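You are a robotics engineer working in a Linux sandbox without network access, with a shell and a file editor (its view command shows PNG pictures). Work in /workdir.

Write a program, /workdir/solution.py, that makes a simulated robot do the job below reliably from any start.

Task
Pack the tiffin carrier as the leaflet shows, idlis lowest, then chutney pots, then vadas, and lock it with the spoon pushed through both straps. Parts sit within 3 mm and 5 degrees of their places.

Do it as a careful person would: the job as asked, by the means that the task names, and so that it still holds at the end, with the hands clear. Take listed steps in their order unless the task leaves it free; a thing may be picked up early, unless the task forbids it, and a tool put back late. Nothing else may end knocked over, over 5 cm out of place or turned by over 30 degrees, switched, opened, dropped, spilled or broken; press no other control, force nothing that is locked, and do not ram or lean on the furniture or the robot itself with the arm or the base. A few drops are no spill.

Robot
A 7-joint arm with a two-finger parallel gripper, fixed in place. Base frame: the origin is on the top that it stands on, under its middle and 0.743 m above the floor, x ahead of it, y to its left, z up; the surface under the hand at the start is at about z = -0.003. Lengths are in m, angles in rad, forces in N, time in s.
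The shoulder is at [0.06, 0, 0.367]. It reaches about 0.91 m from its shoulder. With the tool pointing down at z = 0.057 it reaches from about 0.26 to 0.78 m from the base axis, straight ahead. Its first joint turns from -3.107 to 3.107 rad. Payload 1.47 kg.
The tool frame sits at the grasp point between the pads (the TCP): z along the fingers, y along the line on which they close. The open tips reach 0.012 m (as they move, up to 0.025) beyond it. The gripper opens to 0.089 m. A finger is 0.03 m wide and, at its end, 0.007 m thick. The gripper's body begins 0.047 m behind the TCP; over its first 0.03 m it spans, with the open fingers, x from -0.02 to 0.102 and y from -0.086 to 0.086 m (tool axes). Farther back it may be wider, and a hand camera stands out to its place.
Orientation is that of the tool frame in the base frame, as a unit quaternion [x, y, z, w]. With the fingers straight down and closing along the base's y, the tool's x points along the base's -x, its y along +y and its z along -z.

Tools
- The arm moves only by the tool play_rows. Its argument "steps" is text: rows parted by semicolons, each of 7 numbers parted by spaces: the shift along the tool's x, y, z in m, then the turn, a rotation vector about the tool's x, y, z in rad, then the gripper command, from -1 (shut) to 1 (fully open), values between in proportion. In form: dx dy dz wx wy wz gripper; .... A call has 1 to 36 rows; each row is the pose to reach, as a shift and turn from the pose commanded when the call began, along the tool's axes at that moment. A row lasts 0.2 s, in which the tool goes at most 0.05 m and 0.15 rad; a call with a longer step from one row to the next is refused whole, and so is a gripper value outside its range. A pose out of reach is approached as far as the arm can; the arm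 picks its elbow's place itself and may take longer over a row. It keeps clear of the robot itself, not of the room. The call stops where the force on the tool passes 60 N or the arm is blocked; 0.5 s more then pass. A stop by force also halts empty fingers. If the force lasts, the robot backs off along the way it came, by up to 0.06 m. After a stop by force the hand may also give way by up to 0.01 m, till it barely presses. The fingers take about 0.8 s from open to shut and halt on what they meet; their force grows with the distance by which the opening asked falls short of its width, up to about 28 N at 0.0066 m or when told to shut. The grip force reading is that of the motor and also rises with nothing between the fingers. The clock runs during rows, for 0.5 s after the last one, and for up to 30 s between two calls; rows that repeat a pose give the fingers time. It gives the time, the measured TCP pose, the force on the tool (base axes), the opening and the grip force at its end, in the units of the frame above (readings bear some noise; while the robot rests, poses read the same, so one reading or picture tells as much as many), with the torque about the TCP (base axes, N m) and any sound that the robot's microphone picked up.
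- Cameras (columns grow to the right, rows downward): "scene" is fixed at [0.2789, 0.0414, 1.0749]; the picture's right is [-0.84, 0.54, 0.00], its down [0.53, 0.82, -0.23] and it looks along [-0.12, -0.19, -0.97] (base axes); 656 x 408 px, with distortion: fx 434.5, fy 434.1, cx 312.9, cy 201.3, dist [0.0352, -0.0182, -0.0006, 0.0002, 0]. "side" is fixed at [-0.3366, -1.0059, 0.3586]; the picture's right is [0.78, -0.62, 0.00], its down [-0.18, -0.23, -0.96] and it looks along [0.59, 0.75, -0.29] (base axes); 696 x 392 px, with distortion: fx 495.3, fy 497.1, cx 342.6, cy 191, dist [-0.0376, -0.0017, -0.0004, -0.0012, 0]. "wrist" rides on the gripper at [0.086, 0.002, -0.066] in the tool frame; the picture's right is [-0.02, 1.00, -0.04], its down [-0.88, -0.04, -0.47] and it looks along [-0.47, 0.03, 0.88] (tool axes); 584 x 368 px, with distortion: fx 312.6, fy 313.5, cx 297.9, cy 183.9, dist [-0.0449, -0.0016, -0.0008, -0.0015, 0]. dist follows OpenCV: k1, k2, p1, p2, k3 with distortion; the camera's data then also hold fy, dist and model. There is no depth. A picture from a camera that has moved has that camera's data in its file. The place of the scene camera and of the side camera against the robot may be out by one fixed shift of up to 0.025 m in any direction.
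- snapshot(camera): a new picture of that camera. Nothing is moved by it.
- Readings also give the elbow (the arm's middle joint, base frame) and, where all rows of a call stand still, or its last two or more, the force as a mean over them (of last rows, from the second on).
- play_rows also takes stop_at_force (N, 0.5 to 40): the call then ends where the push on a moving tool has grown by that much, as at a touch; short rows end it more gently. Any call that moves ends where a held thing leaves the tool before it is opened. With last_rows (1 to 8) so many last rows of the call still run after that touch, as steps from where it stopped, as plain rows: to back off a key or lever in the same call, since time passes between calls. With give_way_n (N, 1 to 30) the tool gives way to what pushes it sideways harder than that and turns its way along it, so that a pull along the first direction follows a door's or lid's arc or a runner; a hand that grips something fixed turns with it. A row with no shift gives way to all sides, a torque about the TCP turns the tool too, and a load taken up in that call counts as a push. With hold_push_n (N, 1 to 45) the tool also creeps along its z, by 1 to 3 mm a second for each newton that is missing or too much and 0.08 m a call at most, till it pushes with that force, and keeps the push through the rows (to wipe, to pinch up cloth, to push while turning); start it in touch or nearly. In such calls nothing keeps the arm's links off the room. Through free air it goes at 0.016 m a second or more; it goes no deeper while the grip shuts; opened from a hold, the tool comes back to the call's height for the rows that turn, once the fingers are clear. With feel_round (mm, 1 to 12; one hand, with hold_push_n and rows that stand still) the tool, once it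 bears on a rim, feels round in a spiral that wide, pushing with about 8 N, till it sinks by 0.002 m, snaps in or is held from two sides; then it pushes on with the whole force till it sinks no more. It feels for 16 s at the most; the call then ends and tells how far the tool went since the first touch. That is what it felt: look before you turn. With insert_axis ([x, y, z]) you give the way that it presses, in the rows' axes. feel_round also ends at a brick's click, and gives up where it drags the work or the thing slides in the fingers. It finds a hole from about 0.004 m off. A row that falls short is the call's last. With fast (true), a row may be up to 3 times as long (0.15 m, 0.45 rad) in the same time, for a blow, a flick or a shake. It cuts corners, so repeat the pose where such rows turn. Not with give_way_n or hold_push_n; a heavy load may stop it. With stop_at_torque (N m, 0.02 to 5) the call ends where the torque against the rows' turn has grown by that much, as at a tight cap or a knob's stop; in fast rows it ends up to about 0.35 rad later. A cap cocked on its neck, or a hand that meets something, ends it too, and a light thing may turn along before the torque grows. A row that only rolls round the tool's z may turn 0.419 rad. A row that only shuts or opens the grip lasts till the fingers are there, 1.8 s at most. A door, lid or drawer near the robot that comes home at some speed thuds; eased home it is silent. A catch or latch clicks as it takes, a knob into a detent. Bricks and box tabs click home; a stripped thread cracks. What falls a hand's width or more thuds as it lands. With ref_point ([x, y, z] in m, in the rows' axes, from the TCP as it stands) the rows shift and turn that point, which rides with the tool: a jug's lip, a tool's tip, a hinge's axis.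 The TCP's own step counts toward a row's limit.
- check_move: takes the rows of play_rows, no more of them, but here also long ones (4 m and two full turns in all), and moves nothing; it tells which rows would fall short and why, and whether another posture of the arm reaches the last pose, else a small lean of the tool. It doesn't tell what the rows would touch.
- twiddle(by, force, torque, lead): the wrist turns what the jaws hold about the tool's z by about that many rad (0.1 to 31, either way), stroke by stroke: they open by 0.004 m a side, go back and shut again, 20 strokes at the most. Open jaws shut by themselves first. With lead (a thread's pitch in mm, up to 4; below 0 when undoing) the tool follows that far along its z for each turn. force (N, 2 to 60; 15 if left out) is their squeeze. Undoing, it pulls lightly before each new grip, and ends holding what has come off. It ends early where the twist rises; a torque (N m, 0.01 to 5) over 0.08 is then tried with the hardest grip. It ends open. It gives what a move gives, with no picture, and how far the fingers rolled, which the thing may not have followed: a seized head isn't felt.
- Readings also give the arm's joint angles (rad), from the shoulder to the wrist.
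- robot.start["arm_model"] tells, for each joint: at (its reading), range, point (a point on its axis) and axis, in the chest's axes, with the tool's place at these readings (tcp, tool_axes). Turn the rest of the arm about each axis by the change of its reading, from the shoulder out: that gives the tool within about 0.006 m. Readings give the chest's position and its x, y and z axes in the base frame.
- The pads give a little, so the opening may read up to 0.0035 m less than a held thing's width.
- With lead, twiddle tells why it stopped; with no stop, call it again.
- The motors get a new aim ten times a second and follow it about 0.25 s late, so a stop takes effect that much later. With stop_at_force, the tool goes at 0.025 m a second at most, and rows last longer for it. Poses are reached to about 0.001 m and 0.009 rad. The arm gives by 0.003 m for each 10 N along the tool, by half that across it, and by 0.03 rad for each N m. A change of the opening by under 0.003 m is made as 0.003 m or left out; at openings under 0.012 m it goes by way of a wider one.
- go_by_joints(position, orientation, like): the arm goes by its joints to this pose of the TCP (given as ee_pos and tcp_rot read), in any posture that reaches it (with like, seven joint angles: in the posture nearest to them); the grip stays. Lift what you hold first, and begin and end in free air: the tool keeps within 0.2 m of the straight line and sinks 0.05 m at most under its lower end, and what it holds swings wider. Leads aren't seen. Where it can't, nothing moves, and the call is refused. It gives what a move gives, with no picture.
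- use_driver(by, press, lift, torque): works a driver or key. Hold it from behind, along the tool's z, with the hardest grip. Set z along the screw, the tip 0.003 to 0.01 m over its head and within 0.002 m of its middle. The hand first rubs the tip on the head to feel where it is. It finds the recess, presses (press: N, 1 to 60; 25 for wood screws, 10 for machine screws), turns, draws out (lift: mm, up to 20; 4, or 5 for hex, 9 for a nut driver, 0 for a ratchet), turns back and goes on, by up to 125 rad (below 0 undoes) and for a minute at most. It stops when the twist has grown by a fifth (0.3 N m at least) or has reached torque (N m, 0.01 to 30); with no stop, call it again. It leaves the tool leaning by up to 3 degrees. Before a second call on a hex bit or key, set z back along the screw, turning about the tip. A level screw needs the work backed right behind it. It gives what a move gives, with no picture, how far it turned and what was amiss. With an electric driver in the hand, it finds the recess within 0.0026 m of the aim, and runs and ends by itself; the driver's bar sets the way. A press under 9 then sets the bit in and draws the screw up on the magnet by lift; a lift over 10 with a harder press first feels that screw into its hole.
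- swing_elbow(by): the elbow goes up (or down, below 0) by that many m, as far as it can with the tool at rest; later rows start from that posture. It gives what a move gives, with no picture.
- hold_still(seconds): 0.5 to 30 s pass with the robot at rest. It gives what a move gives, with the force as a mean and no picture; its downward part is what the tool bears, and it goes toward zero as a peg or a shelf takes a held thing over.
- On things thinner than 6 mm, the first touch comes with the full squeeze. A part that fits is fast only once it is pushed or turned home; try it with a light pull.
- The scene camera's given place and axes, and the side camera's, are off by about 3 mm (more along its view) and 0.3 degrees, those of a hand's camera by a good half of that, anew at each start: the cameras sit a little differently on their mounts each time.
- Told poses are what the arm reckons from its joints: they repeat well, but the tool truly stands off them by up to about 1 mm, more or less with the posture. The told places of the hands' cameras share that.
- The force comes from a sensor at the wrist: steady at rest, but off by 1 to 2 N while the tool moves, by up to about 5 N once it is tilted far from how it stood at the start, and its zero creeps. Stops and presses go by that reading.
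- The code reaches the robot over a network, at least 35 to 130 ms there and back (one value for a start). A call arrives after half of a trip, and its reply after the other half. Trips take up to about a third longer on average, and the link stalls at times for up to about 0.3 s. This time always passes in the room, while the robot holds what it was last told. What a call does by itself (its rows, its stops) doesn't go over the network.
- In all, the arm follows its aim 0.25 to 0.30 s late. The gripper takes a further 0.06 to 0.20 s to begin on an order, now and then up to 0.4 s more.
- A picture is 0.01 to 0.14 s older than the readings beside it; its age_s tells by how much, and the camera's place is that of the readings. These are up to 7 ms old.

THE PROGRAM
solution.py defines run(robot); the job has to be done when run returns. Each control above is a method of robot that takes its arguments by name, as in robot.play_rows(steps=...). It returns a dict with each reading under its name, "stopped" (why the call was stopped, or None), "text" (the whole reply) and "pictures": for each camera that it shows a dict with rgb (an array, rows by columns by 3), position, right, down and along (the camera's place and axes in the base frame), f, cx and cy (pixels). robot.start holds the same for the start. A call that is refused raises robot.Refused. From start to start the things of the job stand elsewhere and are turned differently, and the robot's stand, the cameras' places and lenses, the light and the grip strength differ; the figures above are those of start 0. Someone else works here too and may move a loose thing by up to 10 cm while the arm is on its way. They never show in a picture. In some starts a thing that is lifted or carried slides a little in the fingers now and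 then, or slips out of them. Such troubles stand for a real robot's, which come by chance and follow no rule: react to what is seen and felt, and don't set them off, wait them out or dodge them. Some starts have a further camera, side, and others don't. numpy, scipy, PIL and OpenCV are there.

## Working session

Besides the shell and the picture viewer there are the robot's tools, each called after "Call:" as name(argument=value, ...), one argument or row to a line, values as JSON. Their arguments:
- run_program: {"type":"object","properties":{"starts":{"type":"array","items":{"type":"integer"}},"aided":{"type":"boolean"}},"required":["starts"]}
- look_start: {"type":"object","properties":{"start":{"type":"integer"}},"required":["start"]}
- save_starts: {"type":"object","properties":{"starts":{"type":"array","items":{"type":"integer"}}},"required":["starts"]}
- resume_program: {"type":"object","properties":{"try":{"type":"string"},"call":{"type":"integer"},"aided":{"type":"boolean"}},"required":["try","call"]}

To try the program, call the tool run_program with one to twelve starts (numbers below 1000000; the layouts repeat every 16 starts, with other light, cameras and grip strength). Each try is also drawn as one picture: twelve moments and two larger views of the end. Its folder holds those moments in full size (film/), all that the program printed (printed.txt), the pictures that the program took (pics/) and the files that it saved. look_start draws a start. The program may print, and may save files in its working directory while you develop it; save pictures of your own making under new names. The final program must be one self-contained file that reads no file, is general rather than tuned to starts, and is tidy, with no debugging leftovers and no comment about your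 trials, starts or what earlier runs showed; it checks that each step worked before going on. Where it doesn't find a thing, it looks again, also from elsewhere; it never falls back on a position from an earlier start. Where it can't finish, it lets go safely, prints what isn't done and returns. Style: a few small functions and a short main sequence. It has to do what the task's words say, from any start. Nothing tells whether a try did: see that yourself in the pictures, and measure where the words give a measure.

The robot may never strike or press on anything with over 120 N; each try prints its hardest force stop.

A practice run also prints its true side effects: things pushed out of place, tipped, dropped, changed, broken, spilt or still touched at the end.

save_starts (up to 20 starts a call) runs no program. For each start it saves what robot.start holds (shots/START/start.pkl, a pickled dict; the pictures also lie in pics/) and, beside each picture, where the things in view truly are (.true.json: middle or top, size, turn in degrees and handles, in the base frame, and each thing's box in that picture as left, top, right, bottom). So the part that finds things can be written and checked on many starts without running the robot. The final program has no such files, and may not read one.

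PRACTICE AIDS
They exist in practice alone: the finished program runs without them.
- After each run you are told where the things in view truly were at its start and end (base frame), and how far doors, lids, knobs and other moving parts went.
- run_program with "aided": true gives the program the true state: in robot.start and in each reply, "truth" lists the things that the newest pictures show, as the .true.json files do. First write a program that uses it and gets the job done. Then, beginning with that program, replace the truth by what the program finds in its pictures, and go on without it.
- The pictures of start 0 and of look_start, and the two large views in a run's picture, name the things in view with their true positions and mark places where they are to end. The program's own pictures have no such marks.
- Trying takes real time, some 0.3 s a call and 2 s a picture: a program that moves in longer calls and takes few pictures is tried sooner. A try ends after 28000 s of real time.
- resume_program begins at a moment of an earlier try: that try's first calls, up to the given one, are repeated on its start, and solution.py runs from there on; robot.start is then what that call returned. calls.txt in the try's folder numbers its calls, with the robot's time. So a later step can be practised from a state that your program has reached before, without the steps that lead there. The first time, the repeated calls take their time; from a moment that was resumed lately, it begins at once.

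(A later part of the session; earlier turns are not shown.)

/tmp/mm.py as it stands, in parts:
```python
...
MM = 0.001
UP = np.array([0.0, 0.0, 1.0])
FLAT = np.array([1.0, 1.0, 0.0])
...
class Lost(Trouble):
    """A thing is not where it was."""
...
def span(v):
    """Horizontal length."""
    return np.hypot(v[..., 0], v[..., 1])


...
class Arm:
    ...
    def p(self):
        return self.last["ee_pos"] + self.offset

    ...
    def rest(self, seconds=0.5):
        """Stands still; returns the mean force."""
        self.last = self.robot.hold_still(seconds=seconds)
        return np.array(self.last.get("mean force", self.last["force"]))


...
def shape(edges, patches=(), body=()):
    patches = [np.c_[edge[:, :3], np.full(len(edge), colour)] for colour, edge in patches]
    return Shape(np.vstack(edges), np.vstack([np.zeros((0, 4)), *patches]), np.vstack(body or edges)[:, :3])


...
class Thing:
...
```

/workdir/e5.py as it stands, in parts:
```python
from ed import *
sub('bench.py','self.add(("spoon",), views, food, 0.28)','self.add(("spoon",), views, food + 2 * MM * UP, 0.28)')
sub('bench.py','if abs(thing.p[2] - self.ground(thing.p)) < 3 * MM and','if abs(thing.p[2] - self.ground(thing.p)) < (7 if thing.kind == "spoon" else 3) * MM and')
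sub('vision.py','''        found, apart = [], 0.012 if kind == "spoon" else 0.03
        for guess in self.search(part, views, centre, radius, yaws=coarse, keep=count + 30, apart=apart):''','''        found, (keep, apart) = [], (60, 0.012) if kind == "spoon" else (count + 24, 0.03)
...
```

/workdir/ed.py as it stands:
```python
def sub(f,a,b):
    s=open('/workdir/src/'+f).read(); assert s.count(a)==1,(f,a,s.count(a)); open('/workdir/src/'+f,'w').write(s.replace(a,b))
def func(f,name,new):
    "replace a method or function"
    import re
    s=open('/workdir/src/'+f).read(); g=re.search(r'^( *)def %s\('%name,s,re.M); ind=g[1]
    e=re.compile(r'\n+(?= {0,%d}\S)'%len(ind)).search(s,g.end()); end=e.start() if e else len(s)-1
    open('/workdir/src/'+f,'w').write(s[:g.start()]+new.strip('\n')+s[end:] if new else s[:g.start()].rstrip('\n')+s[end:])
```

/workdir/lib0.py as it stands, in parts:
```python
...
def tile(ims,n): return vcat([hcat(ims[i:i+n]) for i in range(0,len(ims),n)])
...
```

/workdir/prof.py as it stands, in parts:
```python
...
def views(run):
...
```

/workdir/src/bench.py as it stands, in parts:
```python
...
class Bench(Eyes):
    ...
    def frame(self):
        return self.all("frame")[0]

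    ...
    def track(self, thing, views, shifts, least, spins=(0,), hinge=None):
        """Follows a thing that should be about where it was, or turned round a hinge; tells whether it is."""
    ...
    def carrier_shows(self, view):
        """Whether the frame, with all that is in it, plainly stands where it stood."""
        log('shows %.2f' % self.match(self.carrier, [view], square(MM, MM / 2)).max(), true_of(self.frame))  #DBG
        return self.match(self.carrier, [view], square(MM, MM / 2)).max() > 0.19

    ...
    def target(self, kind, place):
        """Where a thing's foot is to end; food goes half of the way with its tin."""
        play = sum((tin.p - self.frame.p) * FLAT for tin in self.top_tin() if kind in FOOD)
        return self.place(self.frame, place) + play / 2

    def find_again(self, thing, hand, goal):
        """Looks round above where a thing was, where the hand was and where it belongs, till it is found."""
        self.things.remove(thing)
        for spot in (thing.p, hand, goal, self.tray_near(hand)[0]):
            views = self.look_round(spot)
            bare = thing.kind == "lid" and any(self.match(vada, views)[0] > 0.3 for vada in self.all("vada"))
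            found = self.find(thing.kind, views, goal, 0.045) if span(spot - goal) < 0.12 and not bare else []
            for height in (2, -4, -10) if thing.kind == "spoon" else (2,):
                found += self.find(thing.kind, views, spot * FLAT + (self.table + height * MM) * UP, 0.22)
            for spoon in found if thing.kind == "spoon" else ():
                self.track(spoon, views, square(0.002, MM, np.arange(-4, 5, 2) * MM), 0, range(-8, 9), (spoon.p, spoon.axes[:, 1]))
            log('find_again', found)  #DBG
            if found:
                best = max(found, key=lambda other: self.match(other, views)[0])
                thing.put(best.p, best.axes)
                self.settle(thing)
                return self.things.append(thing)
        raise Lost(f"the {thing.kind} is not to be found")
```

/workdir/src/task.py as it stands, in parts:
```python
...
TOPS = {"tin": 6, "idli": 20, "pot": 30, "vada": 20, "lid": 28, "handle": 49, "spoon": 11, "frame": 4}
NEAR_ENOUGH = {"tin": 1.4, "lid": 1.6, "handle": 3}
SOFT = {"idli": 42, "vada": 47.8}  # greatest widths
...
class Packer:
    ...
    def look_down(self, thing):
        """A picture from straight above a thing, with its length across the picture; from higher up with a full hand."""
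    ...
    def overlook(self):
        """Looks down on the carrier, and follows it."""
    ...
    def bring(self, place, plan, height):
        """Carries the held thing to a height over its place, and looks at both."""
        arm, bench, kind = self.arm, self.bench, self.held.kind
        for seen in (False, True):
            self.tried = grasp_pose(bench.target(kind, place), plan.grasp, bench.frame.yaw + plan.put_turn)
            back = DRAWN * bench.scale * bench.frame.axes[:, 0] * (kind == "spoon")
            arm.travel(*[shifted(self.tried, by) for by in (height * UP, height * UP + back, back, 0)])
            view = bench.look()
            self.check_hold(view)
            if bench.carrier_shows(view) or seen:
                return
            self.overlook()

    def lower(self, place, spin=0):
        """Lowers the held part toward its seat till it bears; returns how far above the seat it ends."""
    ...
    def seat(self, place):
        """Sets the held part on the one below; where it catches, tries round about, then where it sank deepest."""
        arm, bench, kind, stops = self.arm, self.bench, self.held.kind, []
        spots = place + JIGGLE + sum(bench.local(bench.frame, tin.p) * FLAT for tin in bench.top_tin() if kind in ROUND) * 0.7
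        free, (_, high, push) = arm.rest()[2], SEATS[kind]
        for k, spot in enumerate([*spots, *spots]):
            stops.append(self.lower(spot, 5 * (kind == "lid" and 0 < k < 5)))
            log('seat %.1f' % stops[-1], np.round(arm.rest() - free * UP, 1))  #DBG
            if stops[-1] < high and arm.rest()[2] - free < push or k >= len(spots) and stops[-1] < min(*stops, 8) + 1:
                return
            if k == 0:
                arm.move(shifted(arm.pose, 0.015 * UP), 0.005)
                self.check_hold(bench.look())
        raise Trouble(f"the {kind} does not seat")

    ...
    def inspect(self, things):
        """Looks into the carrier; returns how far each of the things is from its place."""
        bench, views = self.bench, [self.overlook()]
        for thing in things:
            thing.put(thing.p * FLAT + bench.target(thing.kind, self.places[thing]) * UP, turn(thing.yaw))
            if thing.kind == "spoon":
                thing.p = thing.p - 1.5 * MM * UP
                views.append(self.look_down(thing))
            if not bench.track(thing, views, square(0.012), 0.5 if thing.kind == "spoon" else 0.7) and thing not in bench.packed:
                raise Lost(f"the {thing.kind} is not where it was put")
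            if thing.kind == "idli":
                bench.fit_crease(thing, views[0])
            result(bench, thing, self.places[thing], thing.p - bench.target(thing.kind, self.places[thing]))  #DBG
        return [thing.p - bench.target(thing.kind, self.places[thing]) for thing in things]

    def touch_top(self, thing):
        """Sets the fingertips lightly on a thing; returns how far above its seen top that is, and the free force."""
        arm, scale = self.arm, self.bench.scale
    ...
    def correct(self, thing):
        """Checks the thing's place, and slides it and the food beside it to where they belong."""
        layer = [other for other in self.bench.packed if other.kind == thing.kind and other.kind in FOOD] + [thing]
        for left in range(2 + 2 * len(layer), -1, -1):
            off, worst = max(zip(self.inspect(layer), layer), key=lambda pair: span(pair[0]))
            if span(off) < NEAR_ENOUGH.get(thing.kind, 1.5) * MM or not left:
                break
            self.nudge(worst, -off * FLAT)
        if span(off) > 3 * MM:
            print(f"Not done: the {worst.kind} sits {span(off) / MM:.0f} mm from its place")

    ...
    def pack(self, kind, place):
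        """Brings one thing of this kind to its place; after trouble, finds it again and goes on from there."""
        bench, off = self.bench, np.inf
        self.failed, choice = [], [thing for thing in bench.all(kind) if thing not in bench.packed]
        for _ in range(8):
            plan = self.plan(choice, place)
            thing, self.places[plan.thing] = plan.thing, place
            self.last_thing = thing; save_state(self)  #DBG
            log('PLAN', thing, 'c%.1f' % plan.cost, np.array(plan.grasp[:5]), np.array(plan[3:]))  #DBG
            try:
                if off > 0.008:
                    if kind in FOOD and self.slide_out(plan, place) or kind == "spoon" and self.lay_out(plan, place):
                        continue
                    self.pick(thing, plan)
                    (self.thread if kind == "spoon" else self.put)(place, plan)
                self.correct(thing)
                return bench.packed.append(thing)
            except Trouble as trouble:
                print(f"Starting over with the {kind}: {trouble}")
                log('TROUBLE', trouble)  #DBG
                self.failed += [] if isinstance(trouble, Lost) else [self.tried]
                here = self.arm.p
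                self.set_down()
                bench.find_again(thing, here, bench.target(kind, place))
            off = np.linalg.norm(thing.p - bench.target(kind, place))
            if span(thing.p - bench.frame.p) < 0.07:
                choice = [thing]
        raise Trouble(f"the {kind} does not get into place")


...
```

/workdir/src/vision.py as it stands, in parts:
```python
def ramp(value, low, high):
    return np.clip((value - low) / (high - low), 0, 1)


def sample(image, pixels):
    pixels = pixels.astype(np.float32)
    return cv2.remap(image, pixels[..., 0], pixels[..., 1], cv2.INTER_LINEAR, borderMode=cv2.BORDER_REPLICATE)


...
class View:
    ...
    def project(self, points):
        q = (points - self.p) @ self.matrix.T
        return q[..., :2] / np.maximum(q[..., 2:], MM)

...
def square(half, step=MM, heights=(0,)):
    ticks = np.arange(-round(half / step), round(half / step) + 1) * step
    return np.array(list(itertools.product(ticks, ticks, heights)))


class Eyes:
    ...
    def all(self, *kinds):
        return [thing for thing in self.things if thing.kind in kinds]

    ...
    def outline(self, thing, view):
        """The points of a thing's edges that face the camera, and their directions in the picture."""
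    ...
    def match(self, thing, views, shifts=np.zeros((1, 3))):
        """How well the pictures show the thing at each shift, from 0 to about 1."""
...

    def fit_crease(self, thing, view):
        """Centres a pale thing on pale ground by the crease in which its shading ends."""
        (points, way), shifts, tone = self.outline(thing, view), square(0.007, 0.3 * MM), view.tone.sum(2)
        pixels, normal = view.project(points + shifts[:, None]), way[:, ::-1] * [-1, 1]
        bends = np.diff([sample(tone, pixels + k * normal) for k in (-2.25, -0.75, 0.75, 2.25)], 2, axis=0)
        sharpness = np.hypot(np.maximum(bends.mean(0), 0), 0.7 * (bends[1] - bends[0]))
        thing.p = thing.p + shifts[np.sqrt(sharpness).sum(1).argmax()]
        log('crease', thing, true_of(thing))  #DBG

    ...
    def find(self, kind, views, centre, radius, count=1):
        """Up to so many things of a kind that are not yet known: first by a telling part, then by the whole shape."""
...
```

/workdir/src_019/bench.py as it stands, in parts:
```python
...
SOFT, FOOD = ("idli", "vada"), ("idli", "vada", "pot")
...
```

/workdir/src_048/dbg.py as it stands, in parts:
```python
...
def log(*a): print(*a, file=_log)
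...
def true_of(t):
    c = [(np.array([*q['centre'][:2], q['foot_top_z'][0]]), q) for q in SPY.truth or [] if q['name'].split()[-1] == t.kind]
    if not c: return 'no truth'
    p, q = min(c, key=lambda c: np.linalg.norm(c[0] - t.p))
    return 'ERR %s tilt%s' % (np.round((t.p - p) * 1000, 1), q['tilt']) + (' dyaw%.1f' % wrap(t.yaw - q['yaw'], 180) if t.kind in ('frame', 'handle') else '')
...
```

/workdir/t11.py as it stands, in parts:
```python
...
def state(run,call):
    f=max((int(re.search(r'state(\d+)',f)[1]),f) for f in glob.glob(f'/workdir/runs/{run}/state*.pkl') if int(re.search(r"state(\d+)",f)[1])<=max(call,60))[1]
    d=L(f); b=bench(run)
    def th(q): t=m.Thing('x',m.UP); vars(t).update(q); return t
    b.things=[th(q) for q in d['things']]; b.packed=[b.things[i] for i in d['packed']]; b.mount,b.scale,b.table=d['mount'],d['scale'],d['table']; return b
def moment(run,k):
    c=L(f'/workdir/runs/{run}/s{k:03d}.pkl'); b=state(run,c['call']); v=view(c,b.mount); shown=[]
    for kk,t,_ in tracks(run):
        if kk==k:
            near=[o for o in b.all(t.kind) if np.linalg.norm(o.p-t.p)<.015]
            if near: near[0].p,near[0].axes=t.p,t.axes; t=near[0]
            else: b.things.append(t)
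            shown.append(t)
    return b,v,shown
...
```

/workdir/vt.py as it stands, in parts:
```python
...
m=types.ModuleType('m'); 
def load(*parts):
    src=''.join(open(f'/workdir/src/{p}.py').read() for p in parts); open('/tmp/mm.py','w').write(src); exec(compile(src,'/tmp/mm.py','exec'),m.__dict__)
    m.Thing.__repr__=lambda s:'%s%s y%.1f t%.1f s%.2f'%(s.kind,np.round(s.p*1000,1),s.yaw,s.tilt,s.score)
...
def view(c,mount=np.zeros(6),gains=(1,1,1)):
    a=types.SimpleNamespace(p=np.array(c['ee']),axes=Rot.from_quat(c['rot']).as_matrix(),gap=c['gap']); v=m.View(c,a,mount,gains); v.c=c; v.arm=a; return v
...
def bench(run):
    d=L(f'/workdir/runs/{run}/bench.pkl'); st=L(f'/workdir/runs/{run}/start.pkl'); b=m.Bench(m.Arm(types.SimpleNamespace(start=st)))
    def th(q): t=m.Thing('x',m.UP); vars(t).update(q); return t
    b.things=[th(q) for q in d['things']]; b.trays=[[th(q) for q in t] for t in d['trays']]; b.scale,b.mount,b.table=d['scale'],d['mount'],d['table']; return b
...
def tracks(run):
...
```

```bash
cd /workdir; cp -r src src_050; cat > /tmp/e.py <<'E'
from ed import *
func('vision.py','fit_crease','''    def fit_crease(self, thing, view, shifts):
        """Centres a pale thing on pale ground by the dark crease round it; tells whether there is one."""
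        for other in self.all(thing.kind):
            shifts = shifts[(span(thing.p + shifts - other.p) > 0.02) | (other is thing)]
        (points, way), tone = self.outline(thing, view), view.tone.sum(2)
        pixels, normal = view.project(points + shifts[:, None]), way[:, ::-1] * [-1, 1]
        tones = np.array([sample(tone, pixels + k * normal) for k in np.linspace(-3.75, 3.75, 6)])
        share = ramp((tones[0] + tones[5]) / (tones[2] + tones[3]), 1, 1.01).mean(1)
        bends = np.diff(tones[1:5], 2, axis=0)
        best = np.argmax(share * np.sqrt(np.hypot(np.maximum(bends.mean(0), 0), 0.7 * (bends[1] - bends[0]))).sum(1))
        found = share[best] > 0.88
        thing.p = thing.p + found * shifts[best]
        log('crease %.2f' % share[best], thing, true_of(thing))  #DBG
        return found
''')
sub('task.py','''            if not bench.track(thing, views, square(0.012), 0.5 if thing.kind == "spoon" else 0.7) and thing not in bench.packed:
                raise Lost(f"the {thing.kind} is not where it was put")
            if thing.kind == "idli":
                bench.fit_crease(thing, views[0])
''','''            if thing.kind == "idli":
                found = bench.fit_crease(thing, views[0], square(0.012, 0.3 * MM))
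            else:
                found = bench.track(thing, views, square(0.012), 0.5 if thing.kind == "spoon" else 0.7)
            if not found and thing not in bench.packed:
                raise Lost(f"the {thing.kind} is not where it was put")
''')
sub('bench.py','''            bare = thing.kind == "lid" and any(self.match(vada, views)[0] > 0.3 for vada in self.all("vada"))
            found = self.find(thing.kind, views, goal, 0.045) if span(spot - goal) < 0.12 and not bare else []
''','''            found = self.find_packed(thing.kind, views, goal) if span(spot - goal) < 0.12 else []
''')
sub('bench.py','''    def find_again(self''','''    def find_packed(self, kind, views, goal):
        """A thing of this kind that lies in the carrier at the goal's height and is not yet known, as a list."""
        if kind == "idli":
            idli = Thing(kind, self.frame.p * FLAT + goal * UP)
            return [idli] * any(self.fit_crease(idli, view, square(0.04)) for view in views)
        if kind == "lid" and any(self.match(vada, views)[0] > 0.3 for vada in self.all("vada")):
            return []
        return self.find(kind, views, goal, 0.045)

    def find_again(self''')
sub('task.py','''            if bench.carrier_shows(view) or seen:
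                return
            self.overlook()
''','''            if bench.carrier_shows(view) or seen:
                return
            if not bench.carrier_shows(self.look_down(bench.frame)):
                self.overlook()
''')
sub('task.py','''NEAR_ENOUGH = {"tin": 1.4, "lid": 1.6, "handle": 3}''','''NEAR_ENOUGH = {"tin": 1.4, "idli": 1.4, "pot": 1.2, "vada": 1.2, "lid": 1.6, "handle": 3, "spoon": 1.5}''')
sub('task.py','NEAR_ENOUGH.get(thing.kind, 1.5)','NEAR_ENOUGH[thing.kind]')
sub('task.py','''            if stops[-1] < high and arm.rest()''','''            if stops[-1] < high + min(k, 5) / 6 * (kind == "lid") and arm.rest()''')
sub('task.py','''        bench, off = self.bench, np.inf
''','''        bench, there = self.bench, False
''')
sub('task.py','''                if off > 0.008:
''','''                if not there:
''')
sub('task.py','''            off = np.linalg.norm(thing.p - bench.target(kind, place))
''','''            off = thing.p - bench.target(kind, place)
            there = span(off) < (0.03 if kind in FOOD else 0.008) and abs(off[2]) < 0.006
''')
E
PYTHONPATH=. python3 /tmp/e.py; for s in 112 117 125; do echo == $s; grep -n -E "^PLAN spoon|TROUBLE|find_again|left the tool|thud" runs/050_start$s/log.txt | tail -9 | sed -E 's/ +/ /g; s/ M \[[^]]*\]//; s/ q \[[^]]*\]//' | cut -c1-210; done
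```

```text
== 112
1497:PLAN spoon[ 74.7 -388.9 0.5] y63.8 t0.0 s0.52 c26.7 [-0. 0. 0.01 0. 0.0364] [180. 0.014 180. 0. ]
1522: #1107 play 13 t1657 [ 83.9 -494.1 57.5] y63.6 l-14.9 r0.1 F [0.1, -1.6, 0.1] g0.0/19.4 stopped in row 5: the held thing left the tool; the commanded pose is now the measured one
1524:TROUBLE it slipped out of the fingers
1545:find_again [spoon[ 109.1 -401.5 -7.5] y73.2 t3.2 s0.51, spoon[ 108.9 -401.9 -7.7] y73.3 t3.3 s0.51]
1547:PLAN spoon[ 109.1 -401.5 -7.5] y73.2 t3.2 s0.27 c19.7 [-0. 0. 0.01 0. 0.0364] [180. 0.014 180. 0. ]
1582:PLAN spoon[ -9.7 -454.1 -0.9] y157.0 t3.0 s0.23 c0.1 [-0. 0. 0.002 0. 0.0364] [180. 0.014 180. 0. ]
== 117
700: #522 play 5 t830 [266.4 179.1 109.5] y-130.2 l-14.7 r0.3 F [1.2, 0.0, -0.6] g0.0/20.7 stopped in row 5: the held thing left the tool; the commanded pose is now the measured one
702:TROUBLE it slipped out of the fingers
721:find_again [tin[214.2 213.4 -2.6] y0.0 t0.0 s0.33]
1398:PLAN spoon[ 118.8 -197.6 -0.3] y105.8 t0.0 s0.59 c19.8 [ 0.0023 0. 0.0063 -15. 0.0364] [0. 0.014 0. 0. ]
1572: #1180 go_b t1824 [475.2 58.4 339.7] y179.3 l-6.5 r-0.1 F [1.7, -0.1, -0.2] g0.0/18.6 the held thing left the tool; the commanded pose is now the measured one heard heard: thud
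1574:TROUBLE it slipped out of the fingers
1595:find_again [spoon[417.3 29.2 -10. ] y100.5 t2.9 s0.56, spoon[417.3 29.2 -10. ] y100.5 t2.9 s0.56, spoon[417.3 29.3 -9.9] y100.5 t3.0 s0.56]
1597:PLAN spoon[417.3 29.3 -9.9] y100.5 t3.0 s0.19 c23.9 [-0. 0. 0.006 0. 0.0364] [0. 0.0035 0. 0. ]
1636:PLAN spoon[ 98.4 -295.2 -1.6] y-165.0 t3.0 s0.52 c9.7 [-0. 0. 0.002 0. 0.0364] [0. 0.014 0. 0. ]
== 125
1166:TROUBLE the pot is not where it was
1188:find_again [pot[608.6 124.7 -2.9] y0.0 t0.0 s0.81]
2036:PLAN spoon[826.9 30.2 -4.8] y23.1 t0.0 s0.42 c12.3 [-0.0034 0. 0.0053 22. 0.0331] [180. 0.014 180. 0. ]
2072:PLAN spoon[609.6 258.3 -6. ] y119.0 t3.0 s0.48 c0.2 [-0. 0. 0.0006 0. 0.0331] [180. 0.014 180. 0. ]
2097: #1583 play 12 t2194 [608.7 257. 157. ] y-61.0 l0.2 r0.0 F [-0.9, 0.4, -1.1] g0.0/17.0 stopped in row 5: the held thing left the tool; the commanded pose is now the measured one
2099:TROUBLE it slipped out of the fingers
2121:find_again [spoon[627.7 287.3 -11.3] y135.0 t7.0 s0.59, spoon[627.7 287.3 -11.4] y135.0 t7.1 s0.59, spoon[627.7 287.3 -11.2] y135.0 t7.0 s0.59]
2123:PLAN spoon[627.7 287.3 -11.2] y135.0 t7.0 s0.57 c8.2 [-0. 0. 0.0046 0. 0.0331] [180. 0.014 180. 0. ]
2158:PLAN spoon[609.6 258.3 -6. ] y119.0 t3.0 s0.49 c0.2 [-0. 0. 0.0006 0. 0.0331] [180. 0.014 180. 0. ]
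```

```bash
cd /workdir; M=1 ./lg 050_start112 1099 1108 | cut -c1-150; echo; M=1 ./lg 050_start125 1576 1584| cut -c1-150; echo; M=1 ./lg 050_start117 1170 1181| cut -c1-150; ls runs/050_start112/film | tail -4; python3 - <<'E'
import cv2,numpy as np,glob
ims=[]
for s in (112,117,125):
    fs=sorted(glob.glob(f'/workdir/runs/050_start{s}/pics/*wrist.png')); ims.append(cv2.resize(cv2.imread(fs[-1]),(584,368)))
cv2.imwrite('/tmp/a.png',np.hstack(ims))
E
```

```text
 #1099 hold [33.1 -472.6 67.6] y63.7 l-15.0 F [0.17, -1.29, 0.17] M [0.19, 0.01, 0.02] g16.4/0.1 
 #1100 snap s103
track spoon[76.3 -385.3 0.5] y63.7 s0.30 by [0.3 0.3 0.] no truth was0.29 +0
 #1101 play 1 [33.1 -472.6 67.5] y63.7 l-15.0 F [0.2, -1.1, 0.2] M [0.15, 0.02, 0.02] g16.4/0.2 
 #1102 play 10 @3 [33.4 -473.2 37.5] y63.5 l-15.0 F [0.2, -1.4, 0.1] M [0.2, 0.01, 0.02] g16.4/0.1 
 #1103 play 1 [33.3 -473.3 37.6] y63.5 l-15.0 F [0.16, -1.49, 0.23] M [0.18, 0.01, 0.03] g9.6/25.4 
 #1104 hold [33.3 -473.3 37.7] y63.7 l-15.0 F [0.12, -1.45, 0.36] M [0.16, 0.02, 0.03] g9.6/26.3 
 #1105 snap s104
track spoon[78.9 -380.6 0.5] y63.7 s0.27 by [2. 5. 0.] no truth was0.18 +0
 #1106 play 2 [33. -472.5 58.1] y63.7 l-14.9 F [-0.6, -1.4, -0.6] M [0.17, -0.09, -0.01] g9.6/26.2 
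 #1107 play 13 [83.9 -494.1 57.5] y63.6 l-14.9 F [0.1, -1.6, 0.1] M [0.21, 0.0, 0.03] g0.0/19.4 stopped in row 5: the held thing left the tool
 #1108 hold [83.9 -494.1 57.5] y63.6 l-15.0 F [0.13, -1.68, 0.06] M [0.24, 0.01, 0.03] g0.0/19.3 
TROUBLE it slipped out of the fingers

 #1576 snap s122
track spoon[610.3 256.9 -6.] y118.9 t3.0 s0.64 by [0.1 -0.2 0.] no truth was0.62 +0
 #1577 play 1 [610.4 256.8 50.] y-61.1 l0.0 F [-1.2, 0.6, -0.9] M [-0.06, -0.3, 0.02] g47.4/0.1 
 #1578 play 11 @3 [610.3 257.3 18.8] y-61.1 l0.0 F [-0.9, 0.4, -0.7] M [-0.03, -0.25, 0.02] g47.4/0.1 
 #1579 play 1 [610.3 257.3 18.8] y-61.1 l0.0 F [-0.93, 0.47, -0.64] M [-0.03, -0.26, 0.01] g31.8/28.2 
 #1580 hold [610.3 257.2 18.8] y-61.1 l0.0 F [-0.9, 0.47, -0.57] M [-0.05, -0.27, 0.02] g31.8/28.0 
 #1581 snap s123
track spoon[610.4 256.8 -6.] y118.9 t3.0 s0.57 by [-0. -0.1 0.] no truth was0.55 +0
 #1582 play 2 [609.1 256.9 38.6] y-61.1 l0.1 F [-1.0, 0.4, -1.2] M [-0.03, -0.26, 0.01] g31.8/28.2 
 #1583 play 12 [608.7 257. 157.] y-61.0 l0.2 F [-0.9, 0.4, -1.1] M [-0.03, -0.26, 0.01] g0.0/17.0 stopped in row 5: the held thing left the tool
 #1584 hold [608.7 256.9 157.] y-61.0 l0.2 F [-0.93, 0.48, -0.73] M [-0.03, -0.26, 0.01] g0.0/17.0 
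TROUBLE it slipped out of the fingers

 #1170 play 3 [416.5 111.9 188.2] y30.9 l-12.9 F [0.6, -0.2, -2.1] M [-0.11, 0.23, 0.06] g33.6/20.9 
 #1171 play 4 @1.3 [416.8 111.9 188.3] y30.9 l-12.8 F [1.9, 0.6, -1.4] M [-0.11, 0.23, 0.04] g33.6/21.1 TOUCH2
 #1172 hold [416.5 111.8 188.3] y30.9 l-12.8 F [1.77, 0.55, -1.02] M [-0.1, 0.22, 0.06] g33.6/21.5 
PUSH 76 [0.7 -0.3 -0.1] [-0.04 -0. 0.] STOP
 #1173 play 3 [420.7 113.9 188.7] y31.5 l-12.3 F [0.3, -0.1, -2.5] M [-0.04, 0.15, 0.01] g33.6/21.1 
 #1174 play 5 @1.3 [420.9 113.7 188.7] y31.5 l-12.4 F [1.5, 0.3, -1.2] M [-0.03, 0.17, 0.06] g33.6/21.2 TOUCH3
 #1175 hold [420.9 113.7 188.5] y32.0 l-12.4 F [1.39, 0.24, -0.77] M [-0.11, 0.31, 0.05] g33.6/21.6 
PUSH 80 [0.2 -0.3 0.1] [-0. 0.11 -0.01] STOP
 #1176 play 2 [423.3 116.9 189.] y31.6 l-13.7 F [1.6, 0.7, -0.4] M [-0.15, 0.3, 0.04] g33.6/21.4 
 #1177 play 16 [489.5 155.7 188.9] y31.5 l-13.9 F [1.3, 0.3, -1.1] M [-0.05, 0.19, 0.06] g33.6/21.2 
 #1178 play 16 [489.4 155.6 269.3] y31.5 l-13.9 F [1.3, 0.4, -1.1] M [-0.06, 0.18, 0.04] g33.6/20.4 
 pose c0.6 294 [0.055 0. 0.34 0. 0.089]
 #1179 play 3 [489.2 155.9 332.1] y31.4 l-13.8 F [1.5, 0.5, -1.2] M [-0.07, 0.21, 0.06] g33.6/21.0 
 #1180 go_b [475.2 58.4 339.7] y179.3 l-6.5 F [1.7, -0.1, -0.2] M [-0.02, 0.28, 0.04] g0.0/18.6 the held thing left the tool heard heard: thud
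 #1181 hold [475.2 58.7 339.6] y179.4 l-6.5 F [1.6, 0.04, -0.26] M [-0.04, 0.28, 0.04] g0.0/18.7 
TROUBLE it slipped out of the fingers
08_1099s.png
09_1361s.png
10_1590s.png
11_1940s.png
```

View /tmp/a.png

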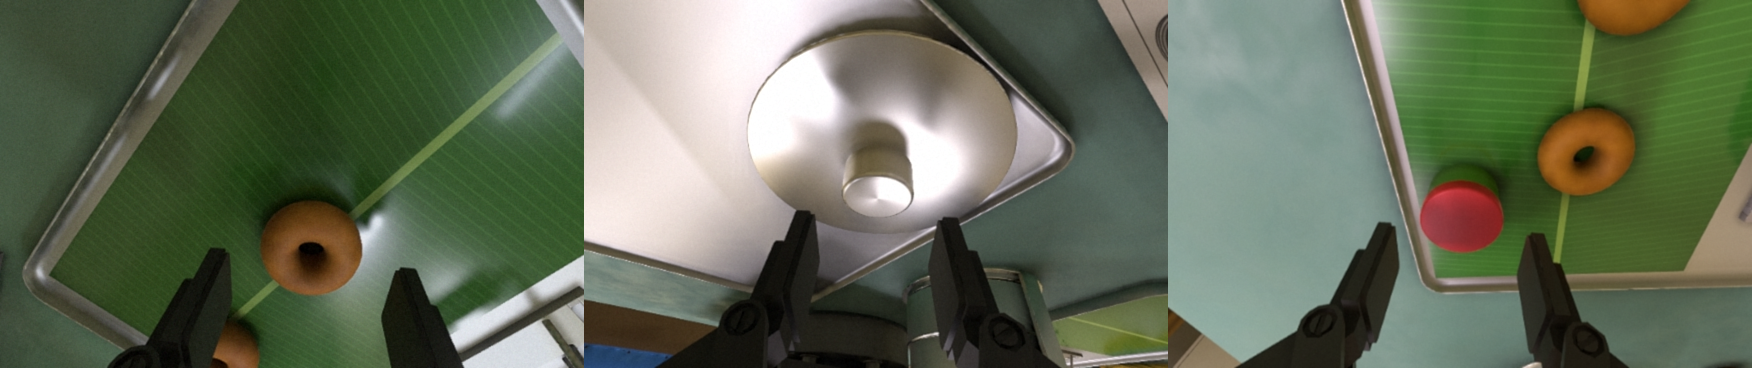

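```bash
cd /workdir; cat > last.py <<'E'
# last own snapshot(s) of the given runs, cropped round the middle
import cv2,numpy as np,glob,pickle,sys
from lib0 import tile
ims=[]
for d in sys.argv[1:]:
  for r in sorted(glob.glob(f'/workdir/runs/{d}*'),key=lambda s:int(s.split('start')[1])):
    c=pickle.load(open(sorted(glob.glob(r+'/s[0-9]*.pkl'))[-1],'rb')); im=np.ascontiguousarray(np.array(c['rgb'],np.uint8)[50:300,:,::-1])
    cv2.putText(im,r.split('start')[1],(5,20),0,.7,(0,255,255),2); ims.append(im)
cv2.imwrite('/tmp/a.png',tile(ims,3))
E
python3 last.py 050 && echo ok
```

```text
ok
```

View /tmp/a.png

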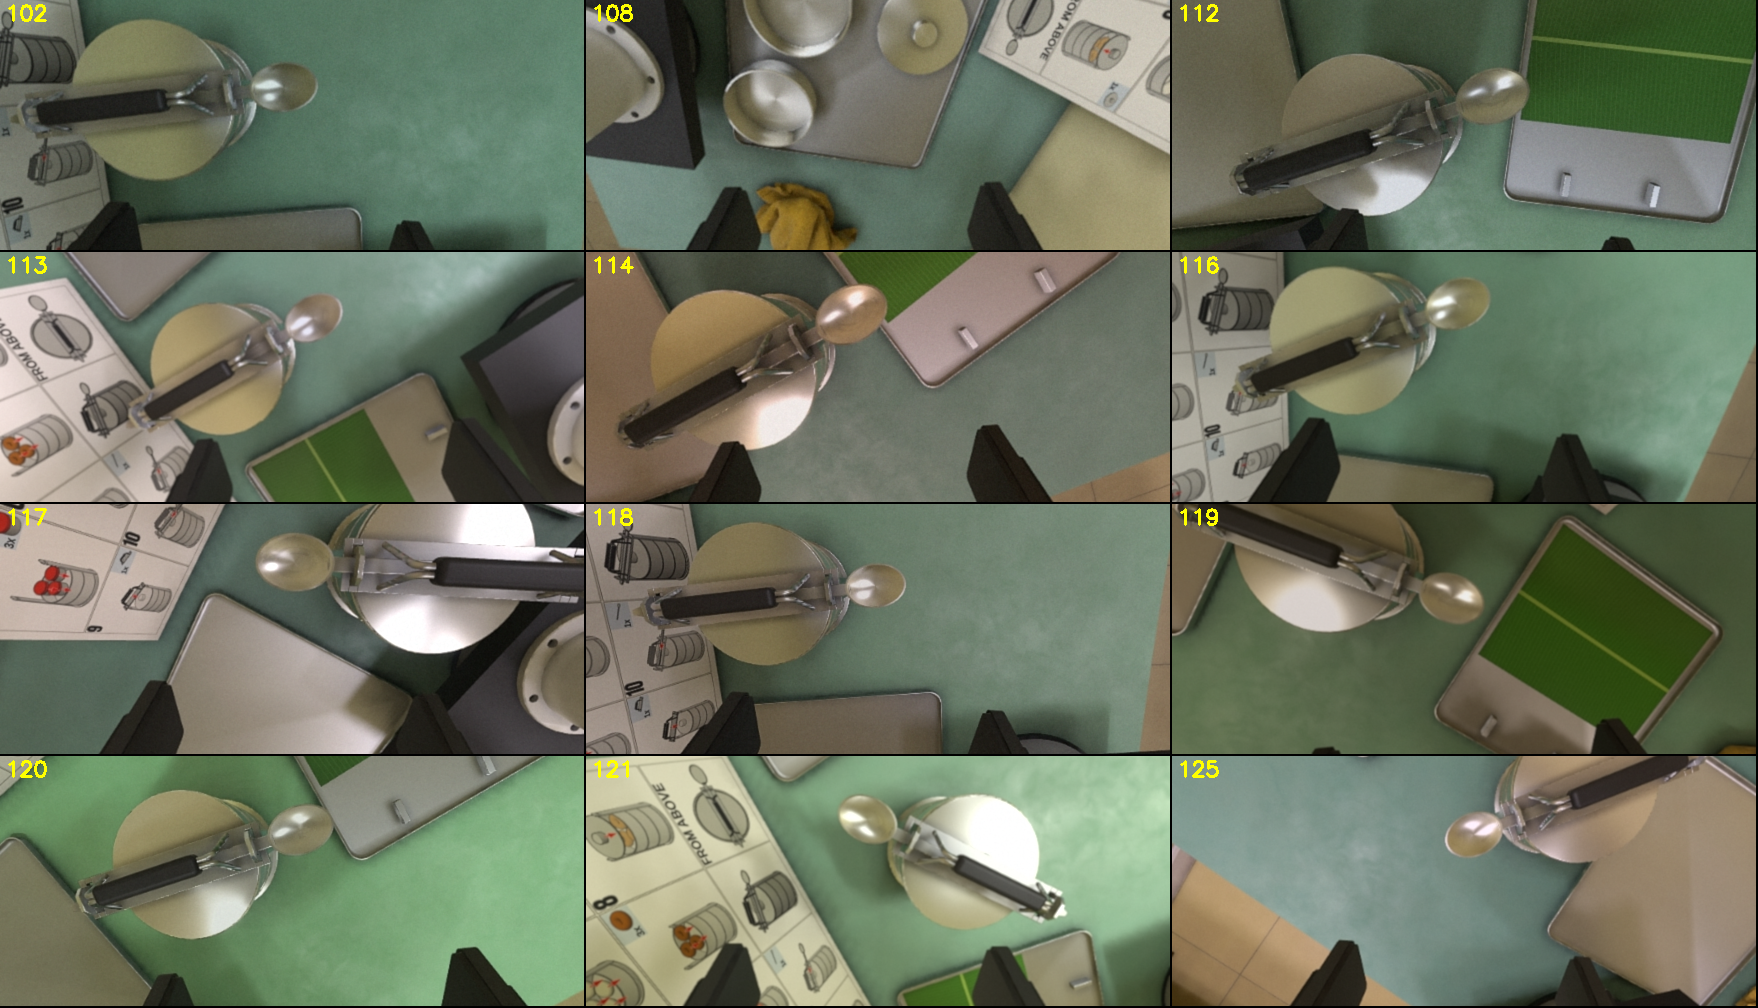

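```bash
cd /workdir; python3 - <<'E'
import cv2,numpy as np
ims=[cv2.imread(f'/workdir/runs/050_start{s}/film.png') for s in (112,117,125)]
print(ims[0].shape)
h=ims[0].shape[0]
cv2.imwrite('/tmp/a.png',np.vstack([im[int(h*.6):] for im in ims]))
E
```

```text
(1000, 1280, 3)
```

View /tmp/a.png

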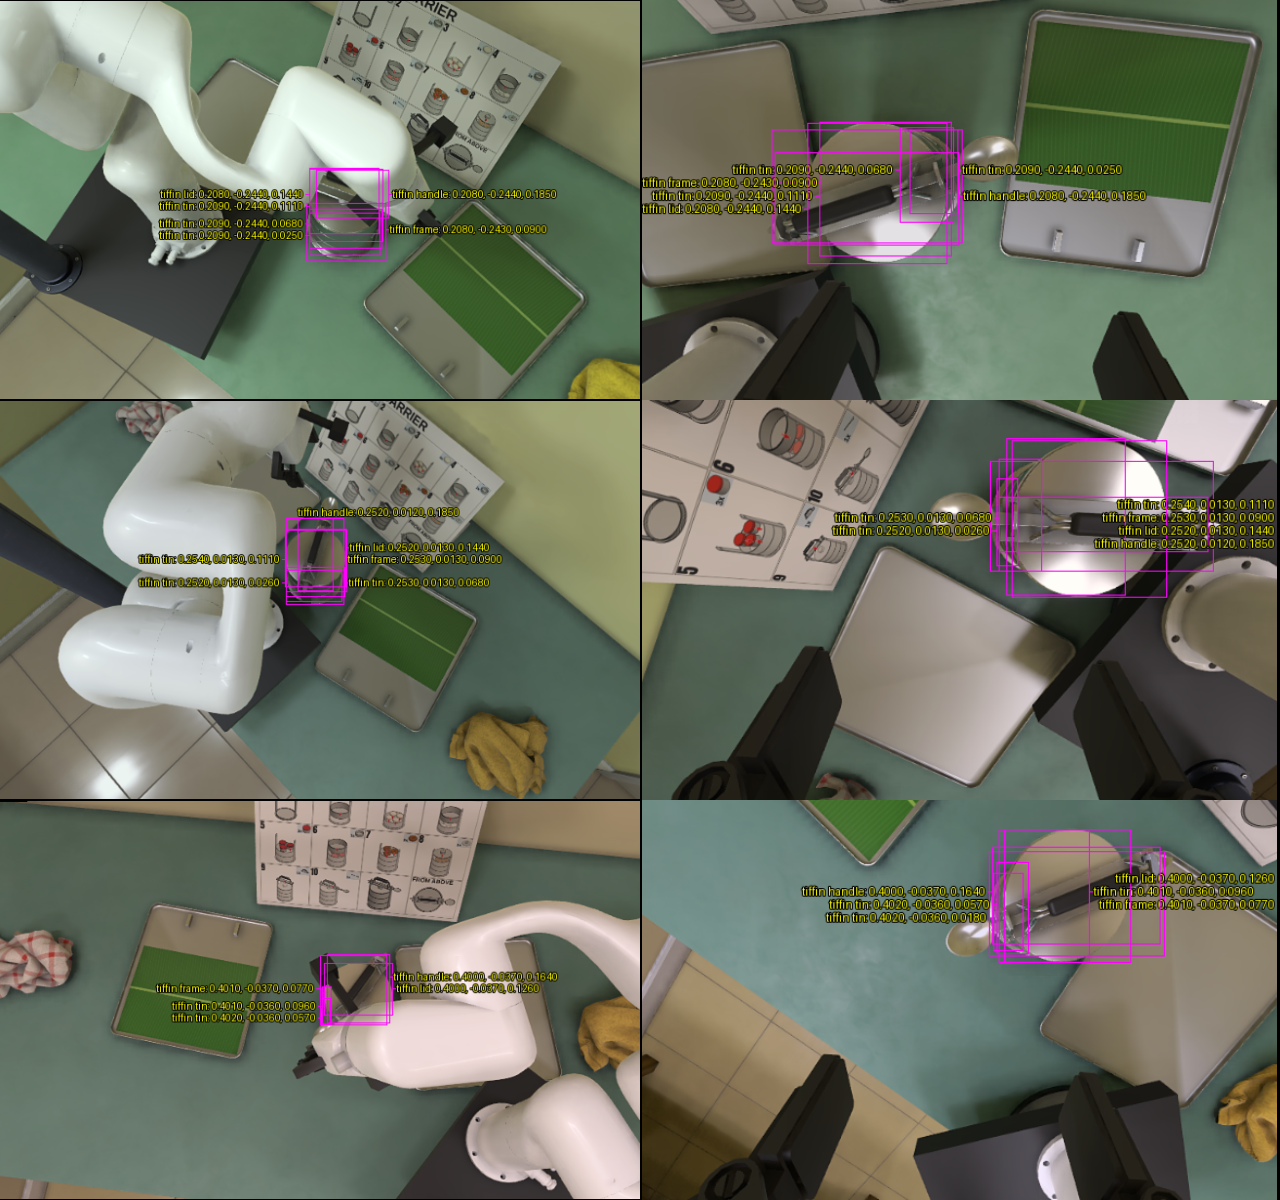

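```bash
cd /workdir; cat > t68.py <<'E'
# pictures of the held spoon over the carrier (last hold), cropped
from t11 import *
ims=[]
for run in [r.split('/')[-1] for a in sys.argv[1:] for r in sorted(glob.glob(f'/workdir/runs/{a}*'))]:
    ks=[(k,t) for k,t,_ in tracks(run) if t.kind=='spoon' and t.p[2]>.19]
    if not ks: continue
    k,t=ks[-1]; c=L(f'/workdir/runs/{run}/s{k:03d}.pkl'); b=state(run,c['call']); v=view(c,b.mount); x,y=v.project(t.p+.013*m.UP).astype(int)
    im=cv2.resize(np.array(c['rgb'],np.uint8)[max(y-65,0):y+65,x-70:x+70,::-1],(280,260),interpolation=cv2.INTER_CUBIC); cv2.putText(im,run.replace('_start','/'),(5,20),0,.6,(0,255,255),2); ims.append(im)
cv2.imwrite('/tmp/a.png',tile(ims,6))
E
python3 t68.py 050 && echo ok
```

```text
ok
```

View /tmp/a.png

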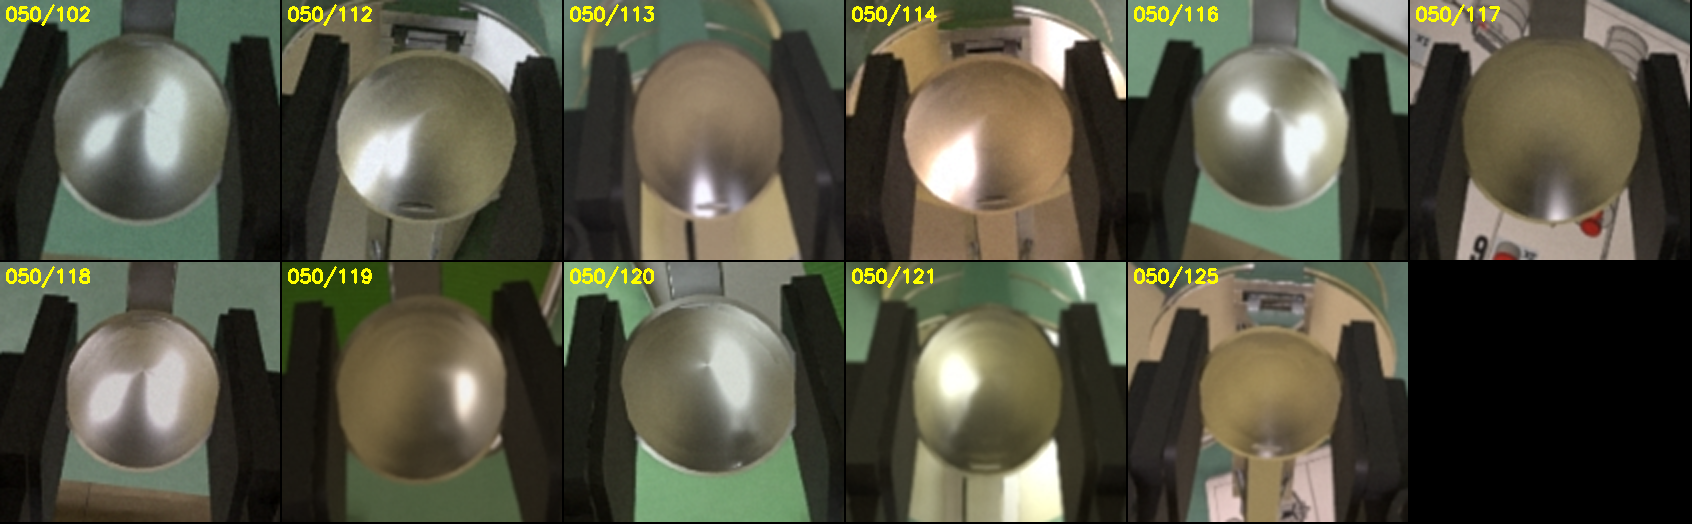

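```bash
cd /workdir; awk '/^PLAN spoon/{n++} n==1' runs/050_start117/log.txt | grep -E "^PUSH|DROOP|^track|SLID|shows" | sed -E 's/ +/ /g; s/no truth//' | cut -c1-100 | tr '\n' '|' | sed 's/PUSH //g'
```

```text
track spoon[ 117.6 -196.3 -0.3] y105.9 t0.0 s0.44 by [-1.3 1.3 0. ]  was0.20 +0|track spoon[ 117.2 -194.7 -0.3] y105.9 t0.0 s0.51 by [-0.4 1.6 0. ]  was0.31 +0|track spoon[ 116.3 -191.6 -0.3] y105.5 t0.0 s0.46 by [-1.2 3.1 -0. ]  was0.09 +0|track spoon[349.2 73.4 229.5] y31.3 t0.3 s0.25 by [-0.4 -0.2 -0.7]  was0.16 +0|shows 0.09 ERR [ 0.1 0.4 -1.3] tilt0 dyaw0.5|track frame[253.8 13. -4.3] y31.4 t0.0 s0.28 by [ 0.7 -0.4 -0. ] ERR [ 0.8 -0. -1.3] tilt0 dyaw0.4 w|track spoon[350.4 72.6 229.4] y30.9 t0.1 s0.19 by [0.2 0.2 0.2]  was0.18 +0|shows 0.10 ERR [ 0.8 -0. -1.3] tilt0 dyaw0.4|DROOP 9.3|DROOP -0.3|156 [ 0.3 -0.1 0. ] [-0.01 -0. -0. ] |152 [ 0.4 -0.3 0.1] [ 0. -0.02 -0.01] |148 [ 0.3 -0.4 0.2] [ 0. -0.01 -0. ] |144 [ 0.2 -0.2 0.1] [-0.01 -0.01 -0.01] |140 [ 0.2 -0.3 0.2] [ 0.01 -0. -0.01] |136 [ 0.3 -0.2 -0.1] [-0. 0. -0.] |132 [ 0.2 -0.3 0.1] [ 0. -0.01 -0.01] |128 [ 0.5 -0.3 0.1] [ 0. -0.02 -0. ] |124 [ 0.2 -0.2 -0. ] [-0. -0.03 -0.01] |120 [ 0.3 -0.3 0. ] [-0. -0.02 -0. ] |116 [ 0.3 -0.5 -0.1] [-0. -0.01 0.01] |112 [ 0.3 -0.3 -0.1] [-0.01 -0.02 0. ] |108 [ 0.3 -0.3 0.1] [ 0. -0.02 0. ] |104 [ 0.3 -0.4 0.1] [-0.01 -0.01 -0.01] |100 [ 0.1 -0.3 -0.1] [-0. -0.02 -0.01] |96 [ 0.3 -0.3 0. ] [-0.01 -0.01 0. ] |92 [ 0.3 -0.4 -0.2] [ 0.01 -0.02 0. ] |88 [ 0.4 -0.4 -0. ] [-0.01 -0. -0. ] |84 [ 0.2 -0.4 0. ] [ 0.01 -0.01 -0. ] |80 [ 0.4 -0.5 0.1] [-0. -0.02 -0. ] |76 [ 0.3 -0.5 -0.1] [ 0. -0.01 -0.01] |72 [ 0.2 -0.4 0.2] [-0. 0.1 -0. ] |68 [ 0.4 -0.5 0.2] [ 0.01 0.01 -0. ] STOP|72 [ 0.6 -0.2 0.1] [-0.01 0.01 0. ] |68 [ 0.4 -0.3 0.2] [ 0.01 -0.01 -0.01] STOP|72 [ 0.4 -0.3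 0.2] [ 0. -0. 0.] STOP|76 [ 0.3 -0.6 0.4] [0.01 0.03 0.01] |72 [ 0.5 -0.6 0. ] [-0.03 -0.01 0.02] STOP|76 [ 0.7 -0.3 -0.1] [-0.04 -0. 0. ] STOP|80 [ 0.2 -0.3 0.1] [-0. 0.11 -0.01] STOP|track spoon[417.3 29.2 -10. ] y100.5 t2.9 s0.56 by [-0.7 0.3 -0.3]  was0.52 +0|track spoon[417.3 29.2 -10. ] y100.5 t2.9 s0.56 by [-0.6 0.3 0. ]  was0.52 +0|track spoon[417.3 29.3 -9.9] y100.5 t3.0 s0.56 by [-0.6 0.3 0.5]  was0.53 +0|
```

```bash
cd /workdir; Q=1 ./lg 050_start117 1140 1177 | grep -v -E "hold|PUSH" | cut -c1-140; grep -h -E "^sides" runs/050_start117/log.txt
```

```text
 #1141 play 5 @1.3 [431.3 120.9 186.5] y31.5 l-12.0 F [1.3, 0.3, -0.9] g33.6/21.5 q [0.2 -0.1 0.1 2.7 0.2 0.4 2.7] 
 #1143 play 5 @1.3 [427.8 118.4 185.9] y31.5 l-12.0 F [1.4, 0.1, -1.1] g33.6/21.6 q [0.2 -0.1 0.1 2.7 0.2 0.4 2.7] 
 #1145 play 5 @1.3 [424.6 116.7 185.9] y31.5 l-12.0 F [1.0, 0.5, -1.0] g33.6/22.1 q [0.2 -0.1 0.1 2.7 0.2 0.4 2.7] 
 #1147 play 5 @1.3 [421.3 113.5 185.7] y31.5 l-12.0 F [1.3, 0.2, -0.9] g33.6/21.9 q [0.2 -0.1 0.1 2.7 0.2 0.4 2.7] 
 #1149 play 5 @1.3 [416.3 111.9 186.8] y31.5 l-12.0 F [1.6, 0.2, -0.6] g33.6/21.7 q [0.2 -0.2 0.1 2.8 0.2 0.4 2.7] 
 #1151 play 4 @1.3 [413.4 109.9 186.2] y31.5 l-12.0 F [1.5, 0.2, -0.9] g33.6/22.0 q [0.2 -0.2 0.1 2.8 0.2 0.4 2.7] 
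 #1153 play 5 @1.3 [409.2 107.3 185.2] y31.6 l-11.8 F [1.3, 0.2, -0.7] g33.6/21.3 q [0.2 -0.2 0.1 2.8 0.2 0.4 2.7] 
 #1155 play 5 @1.3 [406.2 105.9 187.9] y31.6 l-12.1 F [1.4, 0.1, -0.8] g33.6/21.2 q [0.2 -0.2 0.1 2.8 0.2 0.4 2.7] TOUCH5
 #1157 play 4 [413.4 109.8 187.1] y31.5 l-12.7 F [1.5, 0.0, -0.8] g33.6/21.4 q [0.2 -0.2 0.1 2.8 0.2 0.3 2.7] 
 #1158 play 5 @1.3 [409.4 107. 187.2] y31.5 l-12.7 F [1.2, 0.3, -0.9] g33.6/21.8 q [0.2 -0.2 0.1 2.8 0.2 0.3 2.7] 
 #1160 play 4 @1.3 [407.2 106.4 188.] y31.5 l-12.7 F [1.5, 0.4, -0.8] g33.6/21.4 q [0.2 -0.2 0.1 2.8 0.2 0.3 2.7] TOUCH4
 #1162 play 4 [413.7 109.9 187.4] y31.5 l-12.7 F [1.2, 0.6, -0.9] g33.6/21.0 q [0.2 -0.2 0.1 2.8 0.2 0.3 2.7] 
 #1163 play 5 @1.3 [410.9 107.6 186.9] y32.2 l-12.5 F [1.4, 0.3, -0.7] g33.6/21.3 q [0.2 -0.2 0.1 2.8 0.2 0.4 2.7] TOUCH5
 #1165 play 4 [416.5 111.7 188.] y32.2 l-12.5 F [1.3, 0.2, -1.2] g33.6/21.3 q [0.2 -0.2 0.1 2.8 0.2 0.4 2.7] 
 #1166 play 4 @1.3 [413.8 110.3 187.] y31.4 l-12.4 F [1.5, 0.1, -0.5] g33.6/21.4 q [0.2 -0.2 0.1 2.8 0.2 0.3 2.7] 
 #1168 play 6 @1.3 [411.5 109. 187.9] y30.9 l-12.4 F [1.6, 0.1, -0.7] g33.6/21.6 q [0.2 -0.2 0.1 2.8 0.2 0.3 2.7] TOUCH5
 #1170 play 3 [416.5 111.9 188.2] y30.9 l-12.9 F [0.6, -0.2, -2.1] g33.6/20.9 q [0.2 -0.2 0.1 2.8 0.2 0.3 2.7] 
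 #1171 play 4 @1.3 [416.8 111.9 188.3] y30.9 l-12.8 F [1.9, 0.6, -1.4] g33.6/21.1 q [0.2 -0.2 0.1 2.8 0.2 0.3 2.7] TOUCH2
 #1173 play 3 [420.7 113.9 188.7] y31.5 l-12.3 F [0.3, -0.1, -2.5] g33.6/21.1 q [0.2 -0.2 0.1 2.7 0.2 0.4 2.7] 
 #1174 play 5 @1.3 [420.9 113.7 188.7] y31.5 l-12.4 F [1.5, 0.3, -1.2] g33.6/21.2 q [0.2 -0.2 0.1 2.7 0.2 0.4 2.7] TOUCH3
 #1176 play 2 [423.3 116.9 189.] y31.6 l-13.7 F [1.6, 0.7, -0.4] g33.6/21.4 q [0.2 -0.2 0.1 2.7 0.2 0.3 2.7] 
 #1177 play 16 [489.5 155.7 188.9] y31.5 l-13.9 F [1.3, 0.3, -1.1] g33.6/21.2 q [0.2 0.1 0.2 2.5 0.1 0.3 2.8] 
sides {np.int64(0): 29.2, np.int64(-23): 38.6, np.int64(23): 23.6, np.int64(180): 353.5, np.int64(157): 466.9, np.int64(203): 433.3}
sides {np.int64(0): 82.6, np.int64(-23): 59.3, np.int64(23): 47.2}
```

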